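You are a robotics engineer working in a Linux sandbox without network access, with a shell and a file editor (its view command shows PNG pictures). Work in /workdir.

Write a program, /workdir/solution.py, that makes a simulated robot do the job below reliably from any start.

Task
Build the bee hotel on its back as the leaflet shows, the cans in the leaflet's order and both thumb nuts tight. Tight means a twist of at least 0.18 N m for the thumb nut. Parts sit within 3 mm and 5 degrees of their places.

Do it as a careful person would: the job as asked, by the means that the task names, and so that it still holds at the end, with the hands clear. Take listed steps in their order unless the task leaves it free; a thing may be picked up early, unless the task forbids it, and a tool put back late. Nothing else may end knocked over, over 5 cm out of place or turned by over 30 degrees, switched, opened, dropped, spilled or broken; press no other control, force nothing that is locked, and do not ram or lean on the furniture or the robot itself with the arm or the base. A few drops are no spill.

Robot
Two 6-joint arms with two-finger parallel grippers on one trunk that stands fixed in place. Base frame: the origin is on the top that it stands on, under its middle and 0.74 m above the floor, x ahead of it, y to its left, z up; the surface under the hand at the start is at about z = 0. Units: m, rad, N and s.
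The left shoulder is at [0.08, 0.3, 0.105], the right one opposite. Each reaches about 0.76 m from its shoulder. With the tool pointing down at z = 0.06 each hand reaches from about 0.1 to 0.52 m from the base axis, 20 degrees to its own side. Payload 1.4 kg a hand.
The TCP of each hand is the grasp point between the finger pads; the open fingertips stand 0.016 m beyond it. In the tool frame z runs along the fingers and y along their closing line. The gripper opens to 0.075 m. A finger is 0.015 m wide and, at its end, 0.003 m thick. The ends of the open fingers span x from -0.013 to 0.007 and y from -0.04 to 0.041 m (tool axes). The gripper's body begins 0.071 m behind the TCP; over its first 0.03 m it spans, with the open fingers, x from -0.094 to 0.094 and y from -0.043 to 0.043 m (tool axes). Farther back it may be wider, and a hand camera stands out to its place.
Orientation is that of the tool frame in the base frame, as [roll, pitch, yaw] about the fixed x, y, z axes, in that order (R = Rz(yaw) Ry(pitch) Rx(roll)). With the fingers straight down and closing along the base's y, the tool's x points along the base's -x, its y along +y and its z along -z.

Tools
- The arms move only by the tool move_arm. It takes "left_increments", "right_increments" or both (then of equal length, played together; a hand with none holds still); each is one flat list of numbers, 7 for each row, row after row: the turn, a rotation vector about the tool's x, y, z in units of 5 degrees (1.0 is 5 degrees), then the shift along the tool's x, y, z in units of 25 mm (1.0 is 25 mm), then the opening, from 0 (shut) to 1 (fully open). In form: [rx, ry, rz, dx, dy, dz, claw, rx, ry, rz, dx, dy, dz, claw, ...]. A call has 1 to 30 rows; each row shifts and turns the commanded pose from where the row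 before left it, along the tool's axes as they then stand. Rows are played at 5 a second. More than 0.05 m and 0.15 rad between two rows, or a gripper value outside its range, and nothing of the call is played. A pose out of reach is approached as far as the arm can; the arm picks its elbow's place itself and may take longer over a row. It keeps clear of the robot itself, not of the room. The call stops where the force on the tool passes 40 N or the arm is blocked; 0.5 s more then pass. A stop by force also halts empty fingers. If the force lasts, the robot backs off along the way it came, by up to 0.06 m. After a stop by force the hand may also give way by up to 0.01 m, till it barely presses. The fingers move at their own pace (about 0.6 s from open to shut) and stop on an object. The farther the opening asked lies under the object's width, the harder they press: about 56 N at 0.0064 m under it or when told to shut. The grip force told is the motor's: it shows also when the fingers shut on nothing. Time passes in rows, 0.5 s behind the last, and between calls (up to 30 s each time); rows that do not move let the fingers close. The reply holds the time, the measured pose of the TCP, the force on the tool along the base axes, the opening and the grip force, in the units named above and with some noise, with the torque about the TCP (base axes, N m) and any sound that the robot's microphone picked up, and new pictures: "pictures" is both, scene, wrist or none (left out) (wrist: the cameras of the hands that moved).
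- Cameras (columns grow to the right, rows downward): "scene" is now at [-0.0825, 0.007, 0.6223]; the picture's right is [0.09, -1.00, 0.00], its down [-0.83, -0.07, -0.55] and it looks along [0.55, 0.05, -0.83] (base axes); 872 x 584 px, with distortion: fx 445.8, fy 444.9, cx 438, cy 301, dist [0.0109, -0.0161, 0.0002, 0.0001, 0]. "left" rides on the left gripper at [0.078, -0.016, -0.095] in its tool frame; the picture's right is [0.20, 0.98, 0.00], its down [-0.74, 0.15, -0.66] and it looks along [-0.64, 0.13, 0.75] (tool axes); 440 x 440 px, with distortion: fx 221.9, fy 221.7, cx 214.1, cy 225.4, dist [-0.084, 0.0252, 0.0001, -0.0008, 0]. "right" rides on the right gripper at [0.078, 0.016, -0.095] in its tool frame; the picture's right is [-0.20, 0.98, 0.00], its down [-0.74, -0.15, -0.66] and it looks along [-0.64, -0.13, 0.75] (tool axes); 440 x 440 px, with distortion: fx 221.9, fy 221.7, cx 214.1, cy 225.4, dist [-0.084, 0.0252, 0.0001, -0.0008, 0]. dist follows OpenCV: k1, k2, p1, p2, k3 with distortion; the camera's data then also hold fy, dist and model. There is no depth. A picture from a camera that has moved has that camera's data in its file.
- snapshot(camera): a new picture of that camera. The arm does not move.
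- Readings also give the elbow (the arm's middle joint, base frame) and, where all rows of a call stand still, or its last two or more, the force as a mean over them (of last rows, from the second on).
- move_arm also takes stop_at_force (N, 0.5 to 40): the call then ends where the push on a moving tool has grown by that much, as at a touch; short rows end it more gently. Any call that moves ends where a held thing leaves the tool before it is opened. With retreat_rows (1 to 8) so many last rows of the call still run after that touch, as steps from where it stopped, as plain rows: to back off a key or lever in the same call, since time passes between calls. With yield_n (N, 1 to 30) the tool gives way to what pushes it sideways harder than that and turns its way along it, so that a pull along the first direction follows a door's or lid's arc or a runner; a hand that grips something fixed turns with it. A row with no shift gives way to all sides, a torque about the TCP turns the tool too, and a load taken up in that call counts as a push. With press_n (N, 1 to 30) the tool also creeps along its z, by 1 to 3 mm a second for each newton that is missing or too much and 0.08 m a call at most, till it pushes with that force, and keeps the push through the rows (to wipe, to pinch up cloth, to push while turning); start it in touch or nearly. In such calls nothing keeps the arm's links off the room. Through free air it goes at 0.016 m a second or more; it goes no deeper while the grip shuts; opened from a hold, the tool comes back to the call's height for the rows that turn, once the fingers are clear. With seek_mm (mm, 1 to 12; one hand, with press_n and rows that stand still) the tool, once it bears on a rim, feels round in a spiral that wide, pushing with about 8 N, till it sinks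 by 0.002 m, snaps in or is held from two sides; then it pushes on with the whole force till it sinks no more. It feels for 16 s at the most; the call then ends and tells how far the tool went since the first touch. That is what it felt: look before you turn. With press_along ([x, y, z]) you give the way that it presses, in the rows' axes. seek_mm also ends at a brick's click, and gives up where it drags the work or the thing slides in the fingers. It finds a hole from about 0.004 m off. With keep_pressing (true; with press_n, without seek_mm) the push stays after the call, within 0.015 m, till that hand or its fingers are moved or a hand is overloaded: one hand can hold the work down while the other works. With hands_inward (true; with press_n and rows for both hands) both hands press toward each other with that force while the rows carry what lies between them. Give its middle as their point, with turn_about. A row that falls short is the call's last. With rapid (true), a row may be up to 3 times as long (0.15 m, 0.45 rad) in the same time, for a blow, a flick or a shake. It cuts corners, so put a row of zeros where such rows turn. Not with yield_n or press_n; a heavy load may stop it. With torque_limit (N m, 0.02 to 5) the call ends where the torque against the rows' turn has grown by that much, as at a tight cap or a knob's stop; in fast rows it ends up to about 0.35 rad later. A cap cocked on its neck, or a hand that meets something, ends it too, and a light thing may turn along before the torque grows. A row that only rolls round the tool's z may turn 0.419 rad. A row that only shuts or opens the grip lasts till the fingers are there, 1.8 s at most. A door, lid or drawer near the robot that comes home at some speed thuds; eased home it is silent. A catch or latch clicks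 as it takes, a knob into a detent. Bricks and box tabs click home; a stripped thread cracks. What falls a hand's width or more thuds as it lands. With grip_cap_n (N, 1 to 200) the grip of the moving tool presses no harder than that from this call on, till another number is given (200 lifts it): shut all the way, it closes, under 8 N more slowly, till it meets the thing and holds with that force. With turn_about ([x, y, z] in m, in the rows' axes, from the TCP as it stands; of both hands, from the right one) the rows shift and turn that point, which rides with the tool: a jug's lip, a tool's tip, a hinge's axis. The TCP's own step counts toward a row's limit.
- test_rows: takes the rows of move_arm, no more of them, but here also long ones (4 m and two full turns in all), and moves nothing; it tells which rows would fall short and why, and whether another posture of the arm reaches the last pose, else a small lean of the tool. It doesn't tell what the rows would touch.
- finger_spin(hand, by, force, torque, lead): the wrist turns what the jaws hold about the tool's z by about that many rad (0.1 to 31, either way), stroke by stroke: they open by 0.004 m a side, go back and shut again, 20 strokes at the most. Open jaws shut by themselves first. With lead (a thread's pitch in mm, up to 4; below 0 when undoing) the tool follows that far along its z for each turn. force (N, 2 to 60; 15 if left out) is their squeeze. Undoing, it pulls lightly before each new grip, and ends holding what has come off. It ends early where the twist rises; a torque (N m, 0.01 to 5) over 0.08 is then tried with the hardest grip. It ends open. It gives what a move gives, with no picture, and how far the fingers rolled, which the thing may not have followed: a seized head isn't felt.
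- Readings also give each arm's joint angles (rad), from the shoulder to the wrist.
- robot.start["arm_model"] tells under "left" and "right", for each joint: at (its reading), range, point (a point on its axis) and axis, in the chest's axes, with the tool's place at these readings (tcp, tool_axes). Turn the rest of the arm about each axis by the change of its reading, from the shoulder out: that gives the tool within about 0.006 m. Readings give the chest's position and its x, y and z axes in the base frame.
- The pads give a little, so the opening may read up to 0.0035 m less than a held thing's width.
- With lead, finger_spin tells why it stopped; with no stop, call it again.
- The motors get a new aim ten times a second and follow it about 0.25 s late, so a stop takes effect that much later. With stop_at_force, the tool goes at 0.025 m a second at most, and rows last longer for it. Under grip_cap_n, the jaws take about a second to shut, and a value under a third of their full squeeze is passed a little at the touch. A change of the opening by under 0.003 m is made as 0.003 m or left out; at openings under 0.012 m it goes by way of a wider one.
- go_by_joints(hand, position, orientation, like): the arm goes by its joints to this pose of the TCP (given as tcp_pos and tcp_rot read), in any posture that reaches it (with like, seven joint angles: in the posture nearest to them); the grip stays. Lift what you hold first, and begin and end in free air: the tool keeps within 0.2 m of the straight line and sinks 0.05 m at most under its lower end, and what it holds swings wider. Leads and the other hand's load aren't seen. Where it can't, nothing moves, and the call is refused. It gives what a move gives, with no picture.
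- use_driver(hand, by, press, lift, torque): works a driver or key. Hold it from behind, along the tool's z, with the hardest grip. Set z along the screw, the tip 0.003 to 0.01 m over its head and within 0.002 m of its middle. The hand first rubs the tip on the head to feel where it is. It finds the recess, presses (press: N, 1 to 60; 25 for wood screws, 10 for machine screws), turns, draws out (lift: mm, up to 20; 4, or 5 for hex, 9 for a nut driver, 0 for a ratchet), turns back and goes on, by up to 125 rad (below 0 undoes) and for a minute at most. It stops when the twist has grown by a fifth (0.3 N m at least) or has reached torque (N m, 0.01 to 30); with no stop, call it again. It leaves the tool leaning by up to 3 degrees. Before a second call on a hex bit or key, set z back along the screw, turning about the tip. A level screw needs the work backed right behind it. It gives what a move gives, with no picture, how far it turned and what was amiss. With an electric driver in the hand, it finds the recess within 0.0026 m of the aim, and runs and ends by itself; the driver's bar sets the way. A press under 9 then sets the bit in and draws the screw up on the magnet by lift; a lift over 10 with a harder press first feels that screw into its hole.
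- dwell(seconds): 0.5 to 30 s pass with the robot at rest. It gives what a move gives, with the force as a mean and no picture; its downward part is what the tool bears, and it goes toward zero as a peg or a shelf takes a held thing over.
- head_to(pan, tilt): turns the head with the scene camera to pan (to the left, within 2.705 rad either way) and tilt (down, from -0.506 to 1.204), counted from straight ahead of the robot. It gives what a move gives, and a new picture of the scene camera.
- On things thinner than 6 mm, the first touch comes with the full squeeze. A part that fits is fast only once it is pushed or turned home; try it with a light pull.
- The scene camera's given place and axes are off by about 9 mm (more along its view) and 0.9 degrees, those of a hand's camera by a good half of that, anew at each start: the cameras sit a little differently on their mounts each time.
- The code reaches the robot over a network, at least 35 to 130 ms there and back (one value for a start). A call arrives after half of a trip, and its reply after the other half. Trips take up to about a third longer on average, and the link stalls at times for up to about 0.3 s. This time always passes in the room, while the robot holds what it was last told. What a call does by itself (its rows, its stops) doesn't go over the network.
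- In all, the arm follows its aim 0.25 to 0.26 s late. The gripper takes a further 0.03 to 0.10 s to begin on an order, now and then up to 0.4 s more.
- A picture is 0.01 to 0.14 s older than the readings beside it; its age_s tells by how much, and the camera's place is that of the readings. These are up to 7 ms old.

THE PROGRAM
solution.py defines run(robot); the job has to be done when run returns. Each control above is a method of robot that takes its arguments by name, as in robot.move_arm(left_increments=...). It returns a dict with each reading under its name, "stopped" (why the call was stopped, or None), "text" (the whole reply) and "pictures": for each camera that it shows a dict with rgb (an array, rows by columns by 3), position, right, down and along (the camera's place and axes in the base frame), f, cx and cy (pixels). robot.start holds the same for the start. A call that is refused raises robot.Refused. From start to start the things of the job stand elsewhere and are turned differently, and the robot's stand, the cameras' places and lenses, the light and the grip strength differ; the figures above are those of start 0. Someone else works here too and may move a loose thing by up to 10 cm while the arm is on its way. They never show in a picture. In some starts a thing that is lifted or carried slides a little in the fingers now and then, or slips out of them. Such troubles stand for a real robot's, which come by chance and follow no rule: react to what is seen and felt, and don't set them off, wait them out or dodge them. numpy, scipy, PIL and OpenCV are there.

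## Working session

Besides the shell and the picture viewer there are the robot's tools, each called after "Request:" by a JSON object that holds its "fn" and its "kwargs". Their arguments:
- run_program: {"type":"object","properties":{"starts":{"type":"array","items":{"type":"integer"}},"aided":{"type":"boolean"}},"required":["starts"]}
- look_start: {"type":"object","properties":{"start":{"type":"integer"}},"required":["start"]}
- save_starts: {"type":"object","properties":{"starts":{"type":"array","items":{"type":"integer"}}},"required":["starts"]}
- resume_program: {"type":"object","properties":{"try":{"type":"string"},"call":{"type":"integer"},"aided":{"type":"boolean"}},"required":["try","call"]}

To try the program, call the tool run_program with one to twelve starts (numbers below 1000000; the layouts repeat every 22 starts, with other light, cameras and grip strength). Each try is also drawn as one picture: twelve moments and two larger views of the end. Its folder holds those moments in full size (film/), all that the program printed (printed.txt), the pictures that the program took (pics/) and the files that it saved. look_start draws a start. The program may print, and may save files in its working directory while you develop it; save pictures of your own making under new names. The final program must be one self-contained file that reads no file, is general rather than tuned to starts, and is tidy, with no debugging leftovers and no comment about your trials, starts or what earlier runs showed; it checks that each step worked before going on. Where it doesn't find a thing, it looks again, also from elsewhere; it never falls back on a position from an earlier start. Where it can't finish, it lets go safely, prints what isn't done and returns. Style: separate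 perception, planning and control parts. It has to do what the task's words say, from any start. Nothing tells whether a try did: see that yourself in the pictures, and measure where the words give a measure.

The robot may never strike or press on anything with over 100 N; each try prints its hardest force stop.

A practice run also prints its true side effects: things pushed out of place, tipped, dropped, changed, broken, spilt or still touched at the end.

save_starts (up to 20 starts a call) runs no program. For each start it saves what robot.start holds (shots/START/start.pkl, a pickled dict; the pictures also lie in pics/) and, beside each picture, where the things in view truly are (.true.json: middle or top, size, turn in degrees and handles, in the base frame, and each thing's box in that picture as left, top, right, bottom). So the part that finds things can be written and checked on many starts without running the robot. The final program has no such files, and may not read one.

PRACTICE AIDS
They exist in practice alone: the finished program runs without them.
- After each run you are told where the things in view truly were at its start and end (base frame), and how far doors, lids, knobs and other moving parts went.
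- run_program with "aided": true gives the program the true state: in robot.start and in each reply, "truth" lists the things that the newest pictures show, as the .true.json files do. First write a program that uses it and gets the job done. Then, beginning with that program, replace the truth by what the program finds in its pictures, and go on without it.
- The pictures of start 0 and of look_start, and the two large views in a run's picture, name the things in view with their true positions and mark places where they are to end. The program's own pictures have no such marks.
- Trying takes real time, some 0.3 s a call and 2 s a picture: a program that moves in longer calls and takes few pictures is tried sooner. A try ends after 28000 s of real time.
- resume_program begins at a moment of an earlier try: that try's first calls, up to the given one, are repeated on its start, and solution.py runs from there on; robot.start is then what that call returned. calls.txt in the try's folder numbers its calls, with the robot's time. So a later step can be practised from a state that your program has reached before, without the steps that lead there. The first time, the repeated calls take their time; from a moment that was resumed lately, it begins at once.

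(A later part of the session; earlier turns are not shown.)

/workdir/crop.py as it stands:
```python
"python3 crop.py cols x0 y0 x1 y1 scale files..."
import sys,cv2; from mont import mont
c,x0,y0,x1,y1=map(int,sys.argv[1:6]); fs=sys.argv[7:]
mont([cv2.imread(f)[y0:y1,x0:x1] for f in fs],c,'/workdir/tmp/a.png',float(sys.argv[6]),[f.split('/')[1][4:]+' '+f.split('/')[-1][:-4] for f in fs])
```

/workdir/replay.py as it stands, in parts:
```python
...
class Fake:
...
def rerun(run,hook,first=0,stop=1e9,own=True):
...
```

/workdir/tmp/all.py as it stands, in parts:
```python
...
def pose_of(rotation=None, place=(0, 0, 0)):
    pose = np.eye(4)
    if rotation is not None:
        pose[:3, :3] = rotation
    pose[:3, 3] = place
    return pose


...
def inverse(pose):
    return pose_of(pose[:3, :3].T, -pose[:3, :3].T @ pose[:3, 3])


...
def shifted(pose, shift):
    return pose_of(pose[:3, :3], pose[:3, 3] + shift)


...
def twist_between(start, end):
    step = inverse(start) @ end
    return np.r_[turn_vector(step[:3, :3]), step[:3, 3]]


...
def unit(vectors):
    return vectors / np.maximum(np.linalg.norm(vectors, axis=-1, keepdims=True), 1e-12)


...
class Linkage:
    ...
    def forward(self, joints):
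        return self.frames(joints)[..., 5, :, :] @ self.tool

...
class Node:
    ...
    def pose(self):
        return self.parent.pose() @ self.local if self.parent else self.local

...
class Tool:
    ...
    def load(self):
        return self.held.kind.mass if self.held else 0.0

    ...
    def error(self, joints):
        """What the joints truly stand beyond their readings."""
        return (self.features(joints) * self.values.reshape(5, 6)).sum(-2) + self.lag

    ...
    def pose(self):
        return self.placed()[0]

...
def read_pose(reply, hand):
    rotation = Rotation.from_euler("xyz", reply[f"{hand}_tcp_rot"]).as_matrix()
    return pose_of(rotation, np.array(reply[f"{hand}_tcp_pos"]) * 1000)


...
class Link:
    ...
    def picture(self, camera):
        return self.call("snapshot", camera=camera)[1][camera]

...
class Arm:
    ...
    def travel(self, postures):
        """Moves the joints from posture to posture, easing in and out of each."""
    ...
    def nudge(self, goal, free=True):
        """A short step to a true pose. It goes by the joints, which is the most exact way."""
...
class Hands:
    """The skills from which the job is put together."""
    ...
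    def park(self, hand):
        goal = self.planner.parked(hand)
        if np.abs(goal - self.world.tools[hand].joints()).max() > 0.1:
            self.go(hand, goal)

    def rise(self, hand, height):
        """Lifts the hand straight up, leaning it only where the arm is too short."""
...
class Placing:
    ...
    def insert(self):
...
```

View /workdir/runs/026_start17/ov/691_right.jpg

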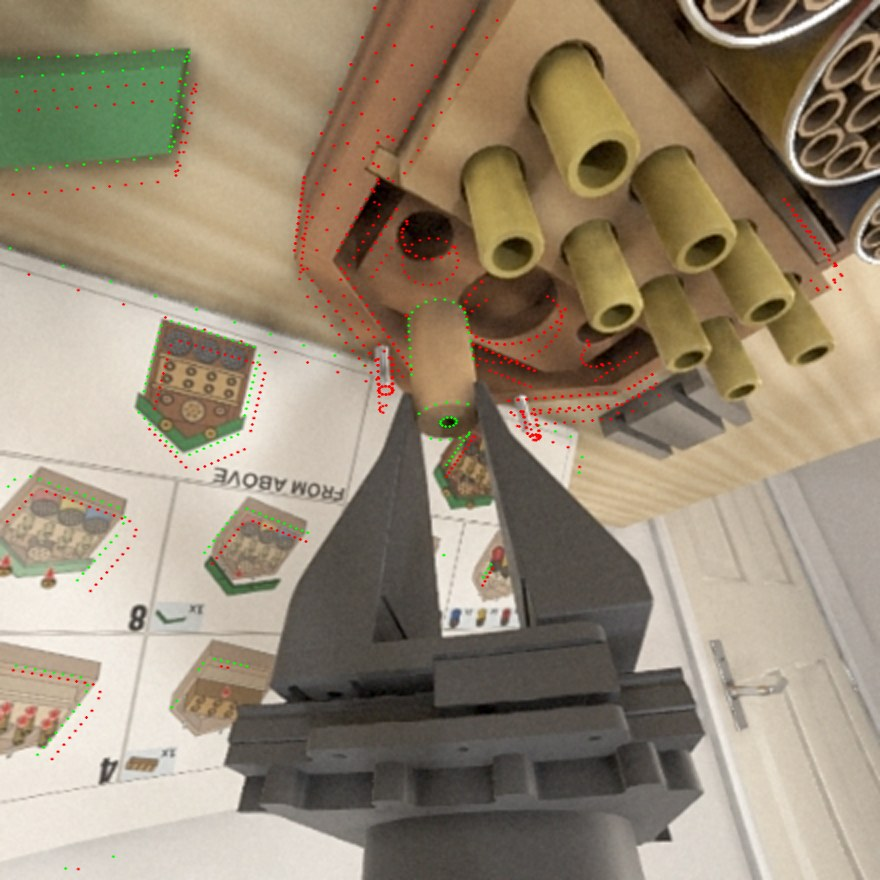

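```bash
cd /workdir; cat > an43.py <<'EOF'
import sys; sys.path.insert(0,'/workdir')
import devrun,replay; from devrun import np
def hook(m,job,rb,what,*a):
    if what=='follow' and rb.n>=int(sys.argv[2])-2:
        r=rb.rec[rb.n-1][2]; h=sys.argv[3]; t=job.world.tools[h]; R=m.read_pose(r,h)
        j=np.array(r[h+'_joint angles'])[m.JOINTS]
        print(rb.n,'read-fwd(solve)',(t.linkage.forward(t.reading)-R)[:3,3],'read-fwd(joints)',(t.linkage.forward(j)-R)[:3,3],'true-read',(t.pose()-R)[:3,3],np.degrees(t.error(t.reading)))
m,job=replay.rerun(sys.argv[1],hook,int(sys.argv[2]),int(sys.argv[2])+18)
L=job.world.tools['right'].linkage; print(L.upper,L.fore,np.degrees(L.home),np.degrees(L.home_bends),L.signs)
EOF
python3 an43.py 026_start17 690 right; cat runs/026_start17/calls.txt | sed -n 689,692p | cut -c1-300
```

```text
688 read-fwd(solve) [-0.01 -0.    0.02] read-fwd(joints) [ 0.14  0.23 -0.01] true-read [-1.39  7.07 -0.13] [-0.08 -0.07  0.07 -2.29 -1.33 -1.76]
690 read-fwd(solve) [-0.  0.  0.] read-fwd(joints) [ 0.11 -0.19 -0.41] true-read [-2.13  8.39  0.99] [-0.07  0.32  0.01 -2.28 -0.98 -1.68]
692 read-fwd(solve) [-0.  0.  0.] read-fwd(joints) [-0.07 -0.08  0.04] true-read [-2.49  8.18  0.72] [-0.06  0.41 -0.04 -2.16 -0.97 -1.72]
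695 read-fwd(solve) [-0.   -0.    0.01] read-fwd(joints) [-0.35  0.38  0.44] true-read [-2.98  8.78  0.97] [-0.06  0.31  0.02 -2.28 -1.26 -1.76]
697 read-fwd(solve) [-0.   -0.    0.01] read-fwd(joints) [-0.13  0.06  0.25] true-read [-3.52  7.03 -0.4 ] [-0.1   0.39  0.02 -1.89 -1.03 -1.72]
698 read-fwd(solve) [-0.   -0.    0.01] read-fwd(joints) [-0.3   0.24 -0.25] true-read [-4.92  7.93 -0.4 ] [ 0.    0.4   0.02 -1.79 -1.28 -1.64]
699 read-fwd(solve) [-0.   -0.    0.01] read-fwd(joints) [-0.22  0.28  0.08] true-read [-3.84  7.95 -0.47] [-0.02  0.4  -0.04 -1.92 -1.14 -1.73]
700 read-fwd(solve) [-0.   -0.    0.01] read-fwd(joints) [-0.46  0.63 -0.34] true-read [-4.14  7.75 -1.29] [ 0.01  0.5  -0.05 -1.84 -1.05 -1.65]
702 read-fwd(solve) [-0.   -0.    0.01] read-fwd(joints) [ 0.04 -0.22 -0.01] true-read [-3.35  7.55 -0.32] [-0.09  0.44 -0.08 -1.95 -1.12 -1.76]
704 read-fwd(solve) [-0.   -0.    0.01] read-fwd(joints) [-0.68  0.38 -0.06] true-read [-3.9   8.04  0.01] [-0.03  0.42 -0.08 -1.95 -1.16 -1.76]
707 read-fwd(solve) [-0.   -0.    0.01] read-fwd(joints) [-0.27  0.23  0.74] true-read [-5.01  9.46  0.25] [ 0.18  0.41 -0.03 -2.05 -1.07 -1.68]
708 read-fwd(solve) [ 0. -0.  0.] read-fwd(joints) [-0.38 -0.08  0.27] true-read [-4.24  9.96  0.55] [-0.1  -0.04 -0.11 -2.09 -0.99 -1.7 ]
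026_start17 ended 708 (708, 'snapshot')
264.02266947987624 252.26124502916514 [ 0.51 25.21 73.84 82.67 89.65  0.6 ] [  0.51  64.8  -60.1   -6.42   0.35   0.6 ] [ 1. -1. -1. -1. -1.  1.]
689 705.8 s snapshot
690 711.8 s move_arm
691 711.9 s snapshot
692 712.9 s move_arm
```

```bash
cd /workdir; cat > an44.py <<'EOF'
import pickle,glob,re,os,numpy as np
np.set_printoptions(precision=2,suppress=True,linewidth=200)
rows=[]
for run in sorted(glob.glob('runs/026_*'))+glob.glob('runs/024_*'):
    rec=pickle.load(open(run+'/record.pkl','rb')); J={}; js=[]
    for n,a,r in rec:
        for h in('left','right'):
            if h+'_joint angles' in r: J[h]=np.degrees(r[h+'_joint angles'])[[0,1,3,4,5,6]]
        js.append(dict(J))
    for l in open(run+'/log.txt'):
        t=l.split()
        if len(t)>6 and t[2]=='see' and t[3] in('left','right') and t[4]=='frame' and 'loose' not in l and int(t[7][1:])>80:
            c=int(t[0]); rows.append((run[9:],c,float(t[5]),float(t[6][1:]),js[c-1][t[3]]))
e=np.array([r[4][2] for r in rows]); s=np.array([r[2] for r in rows]); su=np.array([r[3] for r in rows])
for lo,hi in ((0,20),(20,25),(25,30),(30,35),(35,40),(40,50),(50,70),(70,100),(100,180)):
    k=(e>=lo)&(e<hi)
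    if k.any(): print(lo,hi,k.sum(),'score',np.percentile(s[k],[1,10,50]),'surprise',np.percentile(su[k],[50,90,99]))
for r in rows:
    if r[2]<0.5: print(*r)
EOF
python3 an44.py | head -70
```

```text
0 20 4 score [0.21 0.3  0.59] surprise [1.   2.4  2.94]
20 25 5 score [0.63 0.63 0.72] surprise [ 4.   15.4  22.24]
25 30 12 score [0.19 0.29 0.65] surprise [2.5 4.9 5. ]
30 35 16 score [0.33 0.55 0.7 ] surprise [3. 6. 7.]
35 40 30 score [0.26 0.49 0.65] surprise [ 3.    8.1  16.13]
40 50 160 score [0.38 0.52 0.67] surprise [ 2.  7. 26.]
50 70 322 score [0.28 0.51 0.66] surprise [ 2.    7.9  19.74]
70 100 624 score [0.45 0.55 0.72] surprise [ 2.   11.   25.77]
100 180 494 score [0.52 0.63 0.72] surprise [ 2.    5.   12.14]
start13 157 0.33 2.0 [ 21.72 -20.28 125.42  55.52  89.9   -3.21]
start13 845 0.48 1.0 [ 28.71  43.72  45.09  79.93  73.63 -61.19]
start13 854 0.49 1.0 [ 29.22  43.77  48.47  77.29  74.31 -61.19]
start13 881 0.47 2.0 [ 28.99  43.49  49.1   76.89  74.2  -61.08]
start13 919 0.49 2.0 [ 28.88  43.2   50.59  75.8   74.43 -61.31]
start13 925 0.49 1.0 [ 28.88  43.2   50.48  75.97  74.2  -61.08]
start13 950 0.48 1.0 [ 28.99  42.23  52.71  74.48  74.43 -61.08]
start13 956 0.39 3.0 [ 28.99  42.97  51.28  75.57  74.43 -61.08]
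start13 962 0.35 3.0 [ 28.99  42.23  52.88  74.6   74.31 -61.19]
start13 969 0.43 1.0 [ 28.99  42.63  52.6   74.71  74.31 -61.08]
start13 977 0.34 5.0 [ 28.99  45.78  38.27  85.43  74.48 -61.08]
start13 979 0.39 3.0 [ 28.82  43.6   46.01  79.81  74.31 -61.19]
start13 988 0.33 3.0 [ 28.88  42.8   52.02  74.89  74.2  -61.08]
start13 994 0.26 0.0 [ 28.88  42.11  53.29  74.2   74.43 -61.08]
start13 1000 0.27 2.0 [ 29.11  42.11  53.29  74.08  74.43 -61.02]
start13 1006 0.26 2.0 [ 28.99  42.63  52.48  74.71  74.31 -61.19]
start13 1032 0.47 1.0 [ 28.71  45.61  37.7   85.71  74.48 -61.48]
start13 1087 0.49 4.0 [ 28.59  46.29  37.7   85.6   74.48 -61.59]
start15 13 0.34 5.0 [63.88 51.39 28.82 84.91 89.21 33.69]
start15 27 0.42 7.0 [ -14.5    40.62   54.89   80.67   88.98 -104.79]
start15 34 0.4 2.0 [ -14.32   38.5    61.19   76.32   89.32 -105.08]
start17 521 0.47 17.0 [29.28 17.48 74.03 80.9  89.9  14.5 ]
start17 691 0.2 1.0 [43.89 57.41 19.19 85.6  90.18  0.4 ]
start17 703 0.18 0.0 [44.52 55.29 27.39 80.62 95.4  14.61]
start17 826 0.23 0.0 [ 38.67  53.    35.12  70.02  83.88 -13.69]
start17 846 0.29 3.0 [ 38.9   54.72  31.68  72.59  84.   -13.92]
start17 912 0.29 1.0 [ 37.59  55.12  28.82  70.99  71.28 -31.8 ]
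start17 928 0.45 2.0 [40.11 53.8  28.82 68.58 87.61 -3.09]
start17 943 0.37 3.0 [18.39 44.81 43.72 85.08 90.41 17.99]
start17 948 0.43 3.0 [18.62 43.89 47.38 81.82 90.53 17.88]
start17 1091 0.28 1.0 [ 30.71  46.81  40.22  83.02 103.59  59.01]
start17 1098 0.4 3.0 [ 30.88  45.32  46.41  78.21 104.28  59.01]
start17 1104 0.44 3.0 [ 31.11  44.52  48.19  76.78 104.51  58.9 ]
start17 1118 0.45 6.0 [ 31.    44.12  48.82  76.78 104.28  59.07]
start17 1125 0.45 2.0 [ 31.4   44.4   48.3   76.89 104.28  59.3 ]
start18 607 0.45 3.0 [ 36.9   32.77  68.41  81.47 101.41 -91.39]
start18 618 0.49 1.0 [ 37.18  33.    71.79  78.21 102.9  -91.21]
start18 620 0.48 0.0 [ 37.3   33.    69.61  80.27 102.9  -91.21]
start18 623 0.48 1.0 [ 37.3   33.    71.91  77.92 103.02 -91.1 ]
start18 625 0.48 1.0 [ 37.13  33.    69.61  80.21 103.02 -91.21]
start18 652 0.34 1.0 [ 22.29  29.51  69.21  69.1   87.38 -10.43]
start18 700 0.34 3.0 [10.49 29.28 71.68 71.79 91.67  6.82]
start18 716 0.49 3.0 [  7.1   10.89  99.58  45.61  77.98 -23.49]
start18 733 0.43 0.0 [  3.5   17.7   90.93  58.5   65.6  -55.92]
start18 926 0.39 0.0 [56.78 39.88 65.72 74.08 95.11 55.69]
start18 928 0.39 0.0 [56.72 39.88 69.9  69.67 94.6  55.69]
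start18 933 0.49 0.0 [56.78 40.22 69.61 69.61 94.82 55.81]
start18 1078 0.47 6.0 [ 13.92  29.62  65.32  85.49  84.4  -76.6 ]
start19 714 0.45 3.0 [42.97 40.79 51.39 53.69 94.6   6.3 ]
start19 772 0.48 6.0 [ 22.57  41.08  48.01  83.82  88.81 -17.07]
start19 1002 0.46 3.0 [ 35.12  40.79  55.81  72.02 112.3   63.2 ]
start20 629 0.48 2.0 [10.6   3.61 99.29 76.49 89.9  84.91]
start21 140 0.26 2.0 [ 54.49  41.48  53.69  68.98  75.29 -35.18]
start4 128 0.44 2.0 [ 36.21  23.49  73.8   82.62  89.5  -54.2 ]
start4 132 0.33 7.0 [ 36.1   22.4   75.97  80.67  89.78 -54.09]
start4 245 0.46 2.0 [ 25.5   -5.79 111.38  51.22  94.6    4.3 ]
start4 247 0.44 1.0 [ 25.21  -5.5  115.51  46.81  94.42   4.3 ]
start4 252 0.48 1.0 [ 25.21  -5.67 112.59  49.68  94.42   4.7 ]
start11 591 0.22 1.0 [ 17.59   7.39  97.    52.83  85.2  -15.18]
start11 738 0.49 2.0 [27.9  29.51 65.2  85.71 97.17 86.57]
start11 740 0.45 2.0 [28.3  29.51 68.41 82.62 97.57 86.8 ]
```

```bash
cd /workdir; cat mont.py | head -20; python3 crop.py 3 0 0 880 620 0.7 runs/026_start17/ov/826_right.jpg runs/026_start17/ov/912_right.jpg runs/026_start13/ov/1000_*.jpg runs/026_start18/ov/700_*.jpg runs/024_start11/ov/591_*.jpg runs/026_start21/ov/140_*.jpg; python3 lg.py 026_start17 825 827 "see|mv"; python3 lg.py 026_start18 699 701 "see|mv";  python3 lg.py 024_start11 590 592 "see|mv"; python3 lg.py 026_start21 139 141 "see|mv"
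```

```text
import sys,cv2,numpy as np
def mont(ims,cols,out,scale=1,labels=None):
    r=[]
    for i,im in enumerate(ims):
        if isinstance(im,str):
            lab=im.split('/')[-1][:-4]; im=cv2.imread(im)
        else: lab=labels[i] if labels else str(i)
        if scale!=1: im=cv2.resize(im,None,fx=scale,fy=scale,interpolation=cv2.INTER_CUBIC if scale>1 else cv2.INTER_AREA)
        im=im.copy(); cv2.putText(im,lab,(4,16),0,0.55,(255,0,255),1,cv2.LINE_AA); r.append(im)
    h=max(i.shape[0] for i in r);w=max(i.shape[1] for i in r)
    r=[cv2.copyMakeBorder(i,0,h-i.shape[0],0,w-i.shape[1],0) for i in r]
    while len(r)%cols: r.append(r[0]*0)
    cv2.imwrite(out,np.vstack([np.hstack(r[i:i+cols]) for i in range(0,len(r),cols)]))
if __name__=='__main__': mont(sys.argv[4:],int(sys.argv[2]),sys.argv[1],float(sys.argv[3]))

825 mv r d [-0.02 -2.88 7.35 -4.84 0.12 0.07] err [ 0.01 1.07 -1.7 1.98 -0.12 0.03] bias [ 0.04 -0.01 0.53 -0.29 -0.03 0.01] F [2.6, 2.7, -1.0] 
826 see right leaflet 0.28 s0 n121 [-0.01 0.04 -0.07 | 0.0 -0.3 -0.2] 
826 see right leaflet 0.43 s8 n122 [0.21 -0.16 2.98 | 2.1 5.4 1.8] loose 1 
826 see right frame 0.23 s0 n128 [0.04 -0.02 -0.06 | 0.3 0.1 0.1] 
826 see right frame 0.34 s11 n126 [0.08 -0.07 1.82 | 8.3 9.8 0.6] loose 1 
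826 see right frame 0.37 s2 n129 [0.02 -0.03 -2.14 | 11.7 10.4 0.2] loose 3 
826 see right roof 0.81 s0 n100 [0.04 -0.07 0.00 | 0.0 0.0 0.1] 
827 mv r d [-0.08 -1.15 -1.44 1.06 -0.17 0.01] err [-0.04 0.3 -1.22 0.58 -0.17 -0.07] bias [ 0.04 -0.01 0.53 -0.29 -0.03 0.01] F [-1.6, -0.6, -1.8]

699 mv r d [-0. 0.04 -1.1 1.04 -0.02 -0. ] err [-0.09 -0.03 0.02 0.18 0.06 -0.08] bias [ 0.02 -0.05 0.14 -0.15 0.07 -0. ] F [-2.2, -0.7, -1.6] 
700 see right leaflet 0.55 s1 n113 [-0.05 -0.01 -0.05 | 0.3 -0.1 -0.2] 
700 see right leaflet 0.61 s2 n114 [-0.15 0.03 -0.31 | 0.2 0.6 -0.0] loose 1 
700 see right frame 0.34 s3 n92 [-0.02 -0.02 0.04 | 0.3 -0.4 0.0] 
700 see right frame 0.44 s1 n124 [-0.00 -0.02 -0.43 | -1.6 -0.4 -0.2] loose 1 
700 see right frame 0.44 s1 n125 [-0.00 -0.02 -0.44 | -1.6 -0.4 -0.2] loose 3 
700 see right thumb nut 0.16 s0 n33 [0.11 -0.03 0.00 | -0.0 0.2 0.0] 
700 see right thumb nut 0.26 s1 n33 [-2.39 -0.64 0.00 | -0.2 0.7 -0.7] loose 1 
700 see right thumb nut 0.77 s5 n33 [18.68 4.97 -0.01 | -0.2 0.4 1.1] loose 3 
701 mv r d [-0.01 0.08 -1.46 1.36 -0.02 -0.01] err [ 0.02 0.21 -0.29 0.48 0.06 0.14] bias [ 0.02 -0.05 0.14 -0.15 0.07 -0. ] F [-4.0, 0.8, -2.1]

590 mv l d [-0.12 -0.47 -6.07 6.55 -0.09 -0.1 ] err [ 0.01 0.12 -0.18 0.19 -0.09 -0.04] bias [-0.04 -0.11 -0.09 0.08 -0.03 -0.01] F [-0.5, -0.2, -0.4] 
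591 see left leaflet 0.55 s5 n213 [-0.24 0.05 -0.15 | -0.8 -1.6 0.5] 
591 see left leaflet 0.55 s1 n217 [0.13 0.09 -0.58 | -2.5 0.7 -0.6] loose 1 
591 see left stand 0.92 s1 n13 [-0.02 0.00 0.00 | 0.0 -0.2 0.2] 
591 see left frame 0.22 s1 n105 [-0.02 0.00 -0.01 | -0.1 -0.1 0.2] 
591 see left frame 0.57 s2 n114 [0.05 -0.00 0.91 | -2.4 2.3 -0.3] loose 1 
591 see left frame 0.58 s1 n115 [0.05 -0.00 0.97 | -2.4 2.3 -0.3] loose 3 
591 see left thumb nut 0.68 s5 n49 [-0.32 -0.09 -0.10 | -1.3 -1.4 1.3] 
591 placed [True, True] [ 0.43 -0.14 0.34 -1.18 2.42 1.88] 
592 see scene frame 0.72 s2 n266 [0.00 -0.03 0.16 | -0.1 -0.2 -0.1] 
592 see scene leaflet 0.53 s0 n269 [0.00 -0.01 0.02 | 0.0 0.0 -0.0] 
592 see scene leaflet 0.58 s1 n267 [0.02 0.01 -0.38 | -2.2 1.1 -0.1] loose 1 
592 see scene rack 0.71 s0 n68 [-0.01 -0.00 -0.01 | -0.0 0.1 0.1] 
592 see scene stand 0.63 s0 n83 [-0.00 0.01 -0.00 | -0.1 0.1 -0.0] 
592 see scene thumb nut 0.87 s0 n50 [0.00 -0.00 -0.00 | -0.1 -0.0 0.0] 
592 plan thumb nut right 1.96 direct

139 mv l d [-0.16 0.79 -8.02 7.28 -0.02 -0.1 ] err [-0.02 0.68 -1.13 0.9 0.03 -0.05] bias [ 0.01 -0.09 0.13 -0.1 -0.05 0.02] F [-2.1, 3.2, -2.1] 
140 see left leaflet 0.58 s2 n63 [0.18 0.03 0.01 | 0.2 1.0 -0.8] 
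140 see left leaflet 0.71 s16 n65 [-0.40 -0.32 -0.49 | 9.7 -3.2 3.3] loose 1 
140 see left roof 0.19 s0 n76 [0.01 -0.01 0.02 | 0.2 0.2 -0.0] 
140 see left roof 0.73 s12 n68 [0.14 0.06 -0.05 | -5.6 11.4 -1.1] loose 1 
140 see left cork 0.64 s1 n30 [0.03 0.02 -0.09 | -0.9 0.2 -0.1] 
140 see left frame 0.26 s2 n273 [0.05 -0.07 0.05 | 0.4 0.2 0.1] 
140 see left frame 0.76 s29 n258 [0.03 0.15 0.22 | -0.7 1.3 -2.1] loose 1 
140 see left frame 0.76 s29 n258 [0.03 0.15 0.22 | -0.8 1.3 -2.1] loose 3 
140 see left divider 0.95 s2 n51 [0.32 0.39 -0.36 | -0.5 0.1 -1.4] 
140 placed [True, True] [ 0.41 0.3 -0.27 0.37 -0.28 -0.27] 
141 see scene frame 0.78 s1 n173 [0.01 0.01 -0.05 | 0.2 -0.4 0.0] 
141 see scene leaflet 0.35 s7 n79 [-0.03 0.00 -0.21 | 2.6 -0.9 0.1] 
141 see scene leaflet 0.55 s3 n74 [-0.00 0.01 -0.12 | -4.5 5.2 -0.0] loose 1 
141 see scene rack 0.64 s0 n121 [0.00 0.00 0.00 | 0.0 -0.0 0.0] 
141 see scene block 0.81 s0 n157 [-0.00 0.01 0.01 | 0.0 0.0 0.0] 
141 see scene stand 0.73 s0 n42 [0.01 -0.00 0.00 | -0.0 -0.0 0.0] 
141 see scene roof 0.92 s3 n152 [-0.00 0.00 0.02 | 0.9 -1.7 0.0] 
141 see scene red can 0.74 s0 n20 [0.01 0.00 0.00 | 0.0 -0.0 -0.0] 
141 see scene blue can 0.81 s0 n89 [-0.01 0.01 -0.00 | 0.0 0.0 -0.0] 
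141 see scene thumb nut 0.78 s0 n50 [0.00 -0.00 0.00 | -0.0 -0.0 -0.0] 
141 see scene cork 0.60 s0 n63 [-0.00 0.01 -0.00 | -0.0 -0.0 0.0] 
141 see scene cork 0.60 s0 n63 [-0.00 0.01 0.00 | 0.0 -0.1 0.0] loose 1 
141 plan block right 2.10 direct
```

View /workdir/tmp/a.png

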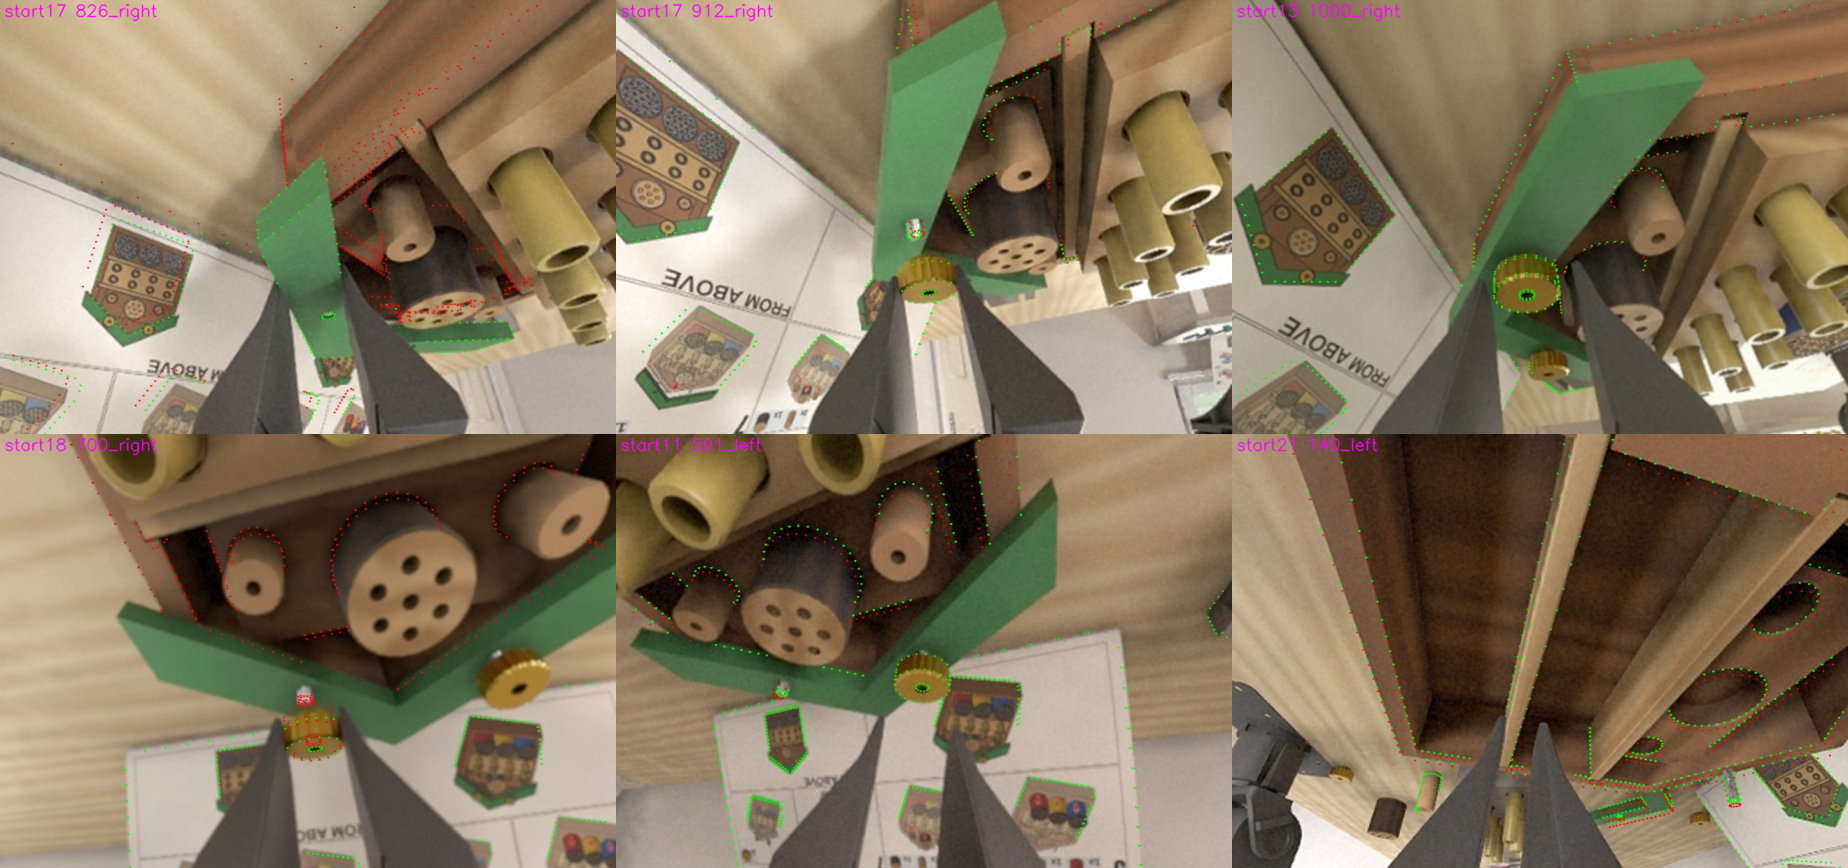

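```bash
cd /workdir; cat > solution.py <<'EOF'
import sys; sys.path.insert(0,'/workdir')
import devrun, numpy as np, cv2
def run(robot):
    m=devrun.load(); H=m.Hands(robot); arm=H.arms['right']; t=arm.tool
    H.park('left')
    def pics(tag):
        vs=[H.link.picture('right') for _ in range(5)]
        g=[cv2.cvtColor(v.image,cv2.COLOR_RGB2GRAY)[:200] for v in vs]
        R=t.linkage.forward(t.reading)@mount
        print(tag,'read',np.degrees(t.reading).round(1),'shift',[round(float(np.hypot(*cv2.phaseCorrelate(a,g[-1])[0])),1) for a in g[:-1]],'cam',[round(float(np.linalg.norm((v.read_pose-R)[:3,3])),1) for v in vs],[round(float(np.degrees(m.twist_between(R,v.read_pose)[0])),2) for v in vs])
    mount=H.world.cameras['right'].local.copy()
    for e in (60,40,30,22,18):
        q=np.radians([30,50-0.45*(e-20)-8,e,88-0.55*(e-20)-12,90,0])
        arm.travel([np.radians([10,0,95,60,90,0])]); arm.travel([q]); pics('travel %d'%e)
        arm.nudge(m.shifted(t.pose(),-4*m.UP)); pics(' nudge')
        H.rise('right',20); pics(' rise')
EOF
```

```text
(no output)
```

Request:
{"fn": "run_program", "kwargs": {"starts": [17]}}

```text
start 17: the program ran to its end; ended at 51 s after 96 calls; force stops 0; side effects: none; picture: runs/028_start17/film.png
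truly, at the start (base frame, m): bee hotel frame middle [0.386, 0.108, 0.039], turned -89.0 degrees; divider board middle [0.446, 0.361, 0.031], turned -91.0 degrees; divider board middle [0.498, 0.36, 0.031], turned -91.0 degrees; cane block middle [0.369, 0.327, 0.031], turned -98.0 degrees; bamboo cane middle [0.259, -0.059, 0.042], turned -90.0 degrees; bamboo cane middle [0.301, -0.059, 0.042], turned -90.0 degrees; bamboo cane middle [0.259, -0.103, 0.042], turned -90.0 degrees; bamboo cane middle [0.301, -0.103, 0.042], turned -90.0 degrees; bamboo cane middle [0.259, -0.147, 0.042], turned -90.0 degrees; bamboo cane middle [0.301, -0.147, 0.042], turned -90.0 degrees; bamboo cane middle [0.259, -0.191, 0.042], turned -90.0 degrees; bamboo cane middle [0.301, -0.191, 0.042], turned -90.0 degrees; nesting can middle [0.163, 0.172, 0.036], turned -144.0 degrees; nesting can middle [0.192, 0.299, 0.036], turned -15.0 degrees; nesting can middle [0.375, 0.497, 0.036], turned -129.0 degrees; drilled log middle [0.372, -0.093, 0.027], turned -96.0 degrees
truly, at the end (base frame, m): bee hotel frame middle [0.386, 0.108, 0.039], turned -89.0 degrees; divider board middle [0.446, 0.361, 0.031], turned -91.0 degrees; divider board middle [0.498, 0.36, 0.031], turned -91.0 degrees; cane block middle [0.369, 0.327, 0.031], turned -98.0 degrees; bamboo cane middle [0.259, -0.059, 0.042], turned -90.0 degrees; bamboo cane middle [0.301, -0.059, 0.042], turned -90.0 degrees; bamboo cane middle [0.259, -0.103, 0.042], turned -90.0 degrees; bamboo cane middle [0.301, -0.103, 0.042], turned -90.0 degrees; bamboo cane middle [0.259, -0.147, 0.042], turned -90.0 degrees; bamboo cane middle [0.301, -0.147, 0.042], turned -90.0 degrees; bamboo cane middle [0.259, -0.191, 0.042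], turned -90.0 degrees; bamboo cane middle [0.301, -0.191, 0.042], turned -90.0 degrees; nesting can middle [0.163, 0.172, 0.036], turned -144.0 degrees; nesting can middle [0.192, 0.299, 0.036], turned -15.0 degrees; nesting can middle [0.375, 0.497, 0.036], turned -129.0 degrees; drilled log middle [0.372, -0.093, 0.027], turned -96.0 degrees
travel 60 read [30.1 23.6 60.2 53.2 90.1  0. ] shift [0.1, 0.0, 0.0, 0.0] cam [1.0, 1.0, 0.9, 0.9, 0.9] [0.07, 0.06, 0.06, 0.07, 0.06]
 nudge read [30.1 23.2 61.6 52.3 90.1  0. ] shift [0.0, 0.0, 0.0, 0.0] cam [0.9, 0.9, 0.9, 0.9, 0.9] [0.04, 0.05, 0.05, 0.05, 0.05]
 rise read [30.  26.1 52.8 58.5 89.9  0. ] shift [0.5, 0.0, 0.0, 0.0] cam [1.1, 1.2, 1.2, 1.2, 1.2] [0.04, 0.02, 0.02, 0.01, 0.01]
travel 40 read [30.2 33.1 38.8 65.5 89.8  0. ] shift [0.0, 0.0, 0.0, 0.0] cam [0.7, 0.7, 0.7, 0.7, 0.7] [0.04, 0.03, 0.03, 0.03, 0.03]
 nudge read [30.1 31.6 42.4 62.9 89.8 -0. ] shift [0.0, 0.0, 0.0, 0.0] cam [0.8, 0.9, 0.9, 0.9, 0.9] [0.08, 0.08, 0.07, 0.07, 0.06]
 rise read [30.  39.  24.8 74.  89.8  0. ] shift [0.0, 0.0, 0.0, 0.0] cam [1.5, 2.2, 3.2, 4.3, 5.3] [-0.14, -0.46, -0.69, -1.03, -1.32]
travel 30 read [30.4 37.1 29.4 70.8 89.9  0.1] shift [0.5, 0.1, 0.0, 0.0] cam [1.3, 1.5, 1.5, 1.4, 1.4] [0.04, 0.05, 0.05, 0.04, 0.04]
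 nudge read [30.3 35.  34.3 68.  89.8  0.1] shift [0.0, 0.0, 0.0, 0.0] cam [1.0, 0.9, 0.9, 0.9, 0.9] [0.04, 0.04, 0.04, 0.04, 0.04]
 rise read [30.2 40.8 17.3 76.4 89.7  0. ] shift [5.7, 3.9, 0.9, 0.2] cam [2.2, 4.1, 4.9, 4.9, 4.8] [0.21, 0.77, 1.0, 1.06, 1.05]
travel 22 read [30.1 40.1 21.5 74.3 89.6 -0. ] shift [4.2, 1.3, 0.4, 0.0] cam [0.7, 0.7, 0.8, 0.8, 0.8] [0.08, 0.1, 0.18, 0.19, 0.2]
 nudge read [30.  37.2 27.7 70.9 89.6  0.1] shift [5.5, 5.3, 4.4, 2.8] cam [1.7, 1.8, 1.1, 0.9, 1.9] [0.26, 0.53, 0.41, 0.02, -0.27]
 rise read [29.9 36.  25.4 71.  89.6  0.1] shift [0.7, 0.1, 0.0, 0.0] cam [1.2, 1.3, 1.3, 1.3, 1.3] [0.23, 0.25, 0.26, 0.27, 0.28]
travel 18 read [30.2 41.2 18.9 75.9 89.9 -0. ] shift [9.5, 7.5, 4.0, 2.1] cam [1.1, 1.4, 1.5, 1.8, 2.4] [0.19, 0.32, 0.38, 0.56, 0.74]
 nudge read [30.  38.1 26.3 72.4 89.7 -0.1] shift [6.3, 3.4, 0.1, 0.0] cam [1.9, 3.9, 4.1, 4.2, 4.3] [-0.42, -0.9, -0.98, -0.99, -0.99]
 rise read [30.1 38.  21.2 73.2 89.8  0. ] shift [2.9, 0.4, 0.0, 0.0] cam [0.9, 1.1, 1.1, 1.2, 1.2] [0.12, 0.26, 0.27, 0.28, 0.28]
```

```bash
cd /workdir; cat > an45.py <<'EOF'
import pickle,glob,json,os,sys; sys.path.insert(0,'/workdir')
import devrun,replay; from devrun import np
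os.chdir('tmp'); m=devrun.load()
def campose(j): return m.pose_of(m.Rotation.from_matrix(np.array([j['right'],j['down'],j['along']]).T).as_matrix(),np.array(j['position'])*1000)
for run in ('026_start17','026_start19','026_start5'):
    fk=replay.Fake(run,0); rec=fk.rec; idle=[]; last={}; prev={}; D=[]; lastname=None
    for i,(n,a,r) in enumerate(rec):
        if n=='snapshot' and a['camera']=='left':
            j=json.load(open(fk.pics[i][:-4]+'.json'))
            nxt=next((m.read_pose(x[2],'left') for x in rec[i+1:i+2] if x[0]=='move_arm' and 'grip_cap_n' in x[1]),None)
            D.append((m.inverse(last['left'])@campose(j),m.twist_between(prev['left'],last['left']),lastname,j['age_s']))
        for h in ('left','right'):
            if h+'_tcp_pos' in r:
                p=m.read_pose(r,h)
                if h in last and not(a.get('hand')==h or h+'_increments' in a): idle.append(m.twist_between(last[h],p))
                prev[h]=last.get(h,p); last[h]=p; lastname=n
    idle=np.array(idle); print(run,'idle sd',np.degrees(idle[:,:3].std(0)),idle[:,3:].std(0),'mad',np.median(np.abs(idle[:,3:]),0))
    tw=np.array([m.twist_between(D[0][0],d[0]) for d in D]); tw-=np.median(tw,0); R=D[0][0][:3,:3]
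    t=tw[:,3:]@R.T; mv=m.unit(np.array([d[1][3:] for d in D]))
    for name in('move_arm','go_by_joints'):
        k=np.array([d[2]==name for d in D]); print('  ',name,k.sum(),'sd',t[k].std(0),np.degrees(tw[k,:3].std(0)),'along move',(t*mv).sum(1)[k].mean().round(2),'ages',np.percentile([d[3] for d in D],[0,50,100]))
EOF
python3 an45.py
```

```text
026_start17 idle sd [0.01 0.02 0.02] [0.08 0.07 0.05] mad [0. 0. 0.]
   move_arm 140 sd [0.48 0.28 0.25] [0.08 0.05 0.05] along move 0.13 ages [0.01 0.03 0.05]
   go_by_joints 70 sd [0.36 0.26 0.25] [0.08 0.05 0.04] along move 0.03 ages [0.01 0.03 0.05]
026_start19 idle sd [0.01 0.02 0.03] [0.08 0.06 0.05] mad [0. 0. 0.]
   move_arm 103 sd [0.27 0.42 0.23] [0.07 0.07 0.07] along move 0.04 ages [0.06 0.08 0.09]
   go_by_joints 27 sd [0.24 0.38 0.33] [0.09 0.08 0.08] along move 0.06 ages [0.06 0.08 0.09]
026_start5 idle sd [0.01 0.02 0.02] [0.06 0.07 0.04] mad [0. 0. 0.]
   move_arm 121 sd [0.41 0.39 0.25] [0.06 0.06 0.06] along move 0.03 ages [0.1  0.12 0.14]
   go_by_joints 39 sd [0.45 0.44 0.45] [0.1  0.07 0.07] along move 0.03 ages [0.1  0.12 0.14]
```

```bash
cd /workdir; python3 lg.py 026_start21 118 139 "see|mv" | grep -v -E "leaflet|cork|nut|log" | cut -c1-150 | tail -60
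```

```text
118 call move_arm {'left_increments': 2, 'grip_cap_n': 200} {} [-1.8, 0.6, 0.7] [0.0, -0.02, -0.01] 0.0067 
118 width 6.70 
119 mv l d [-0.07 0.91 -7.95 7.11 0.01 -0.07] err [-0.17 0.09 -0.23 0.16 -0.03 0.01] bias [-0. -0.04 0.09 -0.06 -0.03 0.01] F [-3.1, 1.4, -1.6] 
120 see left frame 0.67 s6 n257 [0.11 -0.14 0.02 | 1.1 0.7 -1.4] 
120 see left block 0.76 s4 n75 [-0.02 -0.01 0.03 | 0.4 -0.6 0.3] 
120 see left stand 0.66 s1 n93 [0.00 -0.00 0.03 | 0.1 -0.0 0.2] 
120 see left divider 0.59 s3 n46 [-0.92 0.53 0.21 | -0.1 -1.3 0.0] 
120 see left divider 0.63 s2 n44 [0.68 0.35 0.19 | 0.0 -0.7 1.4] loose 1 
120 see left divider 0.72 s2 n45 [1.26 0.97 -0.13 | 0.1 -0.4 3.4] loose 3 
120 held [True] (-0.3 -2.4 52.7 y-90.0 l161.0) 
120 place divider (325.4 -98.5 9.4 y-5.1 l0.0) clear 46.00 
121 mv l d [ 34.62 1.11 -10.44 1.01 4.27 30.36] err [ 0.03 0.23 -0.36 0.9 0.19 -0.09] bias [-0. -0.04 0.09 -0.06 -0.03 0.01] F [2.0, -2.4, 0.2] 
122 see left roof 0.26 s3 n121 [-0.08 0.03 -0.12 | -1.3 -1.1 0.5] 
122 see left roof 0.81 s7 n126 [-0.10 -0.05 0.28 | 3.8 -8.1 0.8] loose 1 
122 see left frame 0.71 s31 n322 [-0.01 -0.21 -0.02 | 0.3 -0.1 1.8] 
122 see left frame 0.75 s28 n323 [0.00 -0.13 -0.04 | 0.3 -0.0 2.0] loose 1 
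122 see left frame 0.75 s28 n322 [-0.01 -0.13 -0.04 | 0.3 -0.1 2.0] loose 3 
122 see left divider 0.63 s1 n46 [-0.19 0.12 -0.06 | -0.0 -0.2 0.2] 
123 mv l d [ 0.06 -0.49 1.99 -0.74 -0.45 0.02] err [ 0.07 -0.33 0.01 -0.21 -0.05 0.04] bias [ 0. -0.07 0.08 -0.07 -0.03 0.02] F [2.3, -2.8, 0.2] 
123 settle 1.72 -2.55 
124 mv l d [ 0.07 -0.31 0.01 -0.25 -0.05 0.03] err [ 0.12 -0.01 0.03 -0.05 -0.07 0.01] bias [ 0.01 -0.07 0.08 -0.07 -0.04 0.02] F [0.2, 0.7, -0.8] 
124 settle 0.93 -0.03 
125 see left roof 0.82 s0 n116 [-0.02 -0.01 -0.01 | -0.1 0.2 0.1] 
125 see left frame 0.76 s6 n311 [-0.07 -0.05 -0.04 | 0.2 0.1 0.5] 
125 see left divider 0.66 s1 n46 [-0.07 0.11 -0.03 | 0.0 -0.1 0.0] 
126 mv l d [ 0.01 -0.66 2.82 -2.03 -0.16 -0. ] err [ 0.06 -0.13 0.35 -0.24 -0.15 -0.02] bias [ 0.02 -0.08 0.12 -0.09 -0.05 0.01] F [3.1, -2.8, -1.0] 
126 settle 0.87 0.31 
127 mv l d [ 0.06 -0.14 0.33 -0.29 -0.16 -0.06] err [-0.07 -0.23 0.24 -0.16 -0.09 0.05] bias [ 0.01 -0.09 0.13 -0.1 -0.05 0.02] F [-0.5, -0.1, -1.2] 
127 settle 0.39 -0.06 
128 mv l d [ 0.01 -0.92 3.29 -2.53 -0.09 0.08] err [ 0.06 -0.44 0.92 -0.71 0.01 0.1 ] bias [ 0.01 -0.09 0.13 -0.1 -0.05 0.02] F [3.0, -4.7, 0.8] 
129 see left rack 0.57 s0 n17 [0.01 0.00 -0.00 | -0.1 0.1 0.0] 
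129 see left roof 0.81 s4 n107 [-0.08 -0.01 0.02 | 0.3 -0.4 0.7] 
129 see left frame 0.75 s11 n288 [-0.00 -0.06 -0.01 | 0.1 0.1 0.8] 
129 see left divider 0.69 s0 n46 [-0.04 0.07 -0.02 | -0.0 -0.0 0.1] 
129 enter 0.28 0.62 
130 mv l d [-0.11 -0.8 2.76 -2.13 -0.06 0.15] err [ 0.06 0.25 -0.3 0.19 -0.08 0.03] bias [ 0.01 -0.09 0.13 -0.1 -0.05 0.02] F [2.1, -2.5, 1.2] 
130 enter 0.41 0.83 
131 mv l d [ 0. -0.25 2.89 -2.53 -0.08 0.03] err [-0.05 0.27 -0.54 0.38 -0.1 -0.02] bias [ 0.01 -0.09 0.13 -0.1 -0.05 0.02] F [-0.2, 0.1, 0.7] 
131 enter 0.47 -0.16 
132 mv l d [ 0.07 -0.09 2.6 -2.42 -0.1 -0.02] err [-0.1 -0.06 0.2 -0.26 -0.18 -0.14] bias [ 0.01 -0.09 0.13 -0.1 -0.05 0.02] F [1.5, -1.9, -0.5] 
132 enter 0.85 0.65 
133 mv l d [ 0.04 -0.24 3.02 -2.92 -0.17 -0.19] err [-0.01 0.33 -0.63 0.44 -0.07 -0.14] bias [ 0.01 -0.09 0.13 -0.1 -0.05 0.02] F [2.3, -2.8, 0.0] 
133 enter 0.72 -0.11 
134 mv l d [-0.01 0.42 0.33 -0.51 -0.08 -0.13] err [-0.04 0.29 -0.07 -0.06 -0.07 -0.14] bias [ 0.01 -0.09 0.13 -0.1 -0.05 0.02] F [0.3, 0.7, 1.7] 
134 enter 0.48 2.10 
135 mv l d [-0.08 0.29 0.4 -0.53 -0.07 -0.14] err [ 0.1 0.13 0.41 -0.45 0.12 -0.06] bias [ 0.01 -0.09 0.13 -0.1 -0.05 0.02] F [0.6, -0.9, 3.5] 
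136 mv l d [-0.07 0.13 0.98 -1.02 0.36 -0.06] err [ 0.01 0.21 0.79 -0.91 0.16 -0.04] bias [ 0.01 -0.09 0.13 -0.1 -0.05 0.02] F [-0.9, -0.6, 3.8] 
136 down -0.13 0.10 
137 mv l d [-0. -0. -0.13 0.18 0.02 -0. ] err [ 0.07 0.13 -0.13 0.19 0.23 -0.06] bias [ 0.01 -0.09 0.13 -0.1 -0.05 0.02] F [-0.7, 0.1, -0.1] 
139 mv l d [-0.16 0.79 -8.02 7.28 -0.02 -0.1 ] err [-0.02 0.68 -1.13 0.9 0.03 -0.05] bias [ 0.01 -0.09 0.13 -0.1 -0.05 0.02] F [-2.1, 3.2, -2.1]
```

```bash
cd /workdir; for r in 026_start17 026_start16 026_start19 026_start15; do python3 lg.py $r 0 420 -s | grep divider | cut -c1-420; done; ls runs/026_start17/ov | awk -F_ '$1<130' | tr '\n' ' '
```

```text
24 divider left 1.88 D3.9 TT[-0.0 -1.1 -0.1 -0.3 0.5 3.4] TT 
61 divider left 0.36 B-31.4/-30.7 B-25.3/-22.4 B-12.8/-10.9 B-13.0/-10.5 B-9.9/-9.3 B-10.0/-9.6 B-20.8/-18.3 B-3.1/-3.0 B-28.2/-26.2 B-14.4/-8.5 SETBACK the divider does not go in B-0.9/0.2 B-13.3/-9.5 B-22.6/-16.4 B-3.5/-3.0 B-32.2/-30.7 B-1.3/-1.0 B-1.6/-0.8 B-14.4/-9.7 B-22.9/-17.0 B-31.5/-30.3 SETBACK the divider does not go in D-1.0 T 
294 divider right 2.11 D-0.4 TT 
24 divider left 1.70 D1.4 TT 
56 divider left 0.39 B-27.1/-26.4 B-27.9/-27.2 B-27.9/-26.1 B-35.3/-34.1 B-14.9/-13.8 B-38.6/-38.0 B-32.4/-32.3 B-20.4/-19.7 B-18.5/-18.0 D5.6 TT[0.2 1.2 -0.1 -0.1 -0.2 4.9] TT[0.1 2.5 -0.1 0.4 -1.1 4.2] TT[0.0 2.7 -0.6 0.4 -1.1 5.1] SETBACK the divider does not sit right SETBACK no hand can bring the divider to its place SETBACK no hand can bring the divider to its place SETBACK no hand can bring the divider to its 
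50 divider left 1.54 D0.8 TT 
81 divider left 0.46 B7.0/7.2 D3.7 TT[-0.2 -0.2 -0.1 -0.8 0.3 3.2] TT[0.2 -1.2 -0.0 -1.5 -1.0 3.5] TT[0.5 -0.2 0.2 -0.4 -0.9 4.0] SETBACK the divider does not sit right 
118 divider right 6.94 D0.8 TT 
24 divider left 1.71 D0.7 TT 
52 divider left 0.43 D-2.9 T 
85 divider left 0.75 B-0.2/0.2 B-0.5/0.7 B-0.5/-0.2 B-23.4/-22.5 B-22.7/-22.6 B-23.1/-22.9 B-22.9/-22.8 B-23.2/-22.5 B-20.2/-19.7 B-20.5/-20.0 SETBACK the divider does not go in B22.2/23.0 B22.1/23.9 B21.1/24.8 B20.9/25.4 B20.5/26.0 B19.9/25.9 B20.1/25.9 B20.0/25.6 B19.5/26.4 B19.7/25.7 SETBACK the divider does not go in B20.6/22.2 B20.4/24.4 B20.1/24.7 B19.9/25.0 B19.1/25.0 B19.1/25.1 B19.1/25.3 B18.7/25.4 B18.1/25.
000_left.jpg 000_right.jpg 000_scene.jpg 004_scene.jpg 006_scene.jpg 008_scene.jpg 011_right.jpg 013_right.jpg 015_right.jpg 019_left.jpg 021_left.jpg 023_left.jpg 024_scene.jpg 027_left.jpg 029_left.jpg 034_left.jpg 037_left.jpg 039_left.jpg 043_left.jpg 047_left.jpg 058_left.jpg 060_left.jpg 061_scene.jpg 064_left.jpg 066_left.jpg 071_left.jpg 074_left.jpg 076_left.jpg 080_left.jpg 086_left.jpg 091_left.jpg 097_left.jpg 101_left.jpg 106_left.jpg 111_left.jpg 115_left.jpg 120_left.jpg 125_left.jpg 129_left.jpg 
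```

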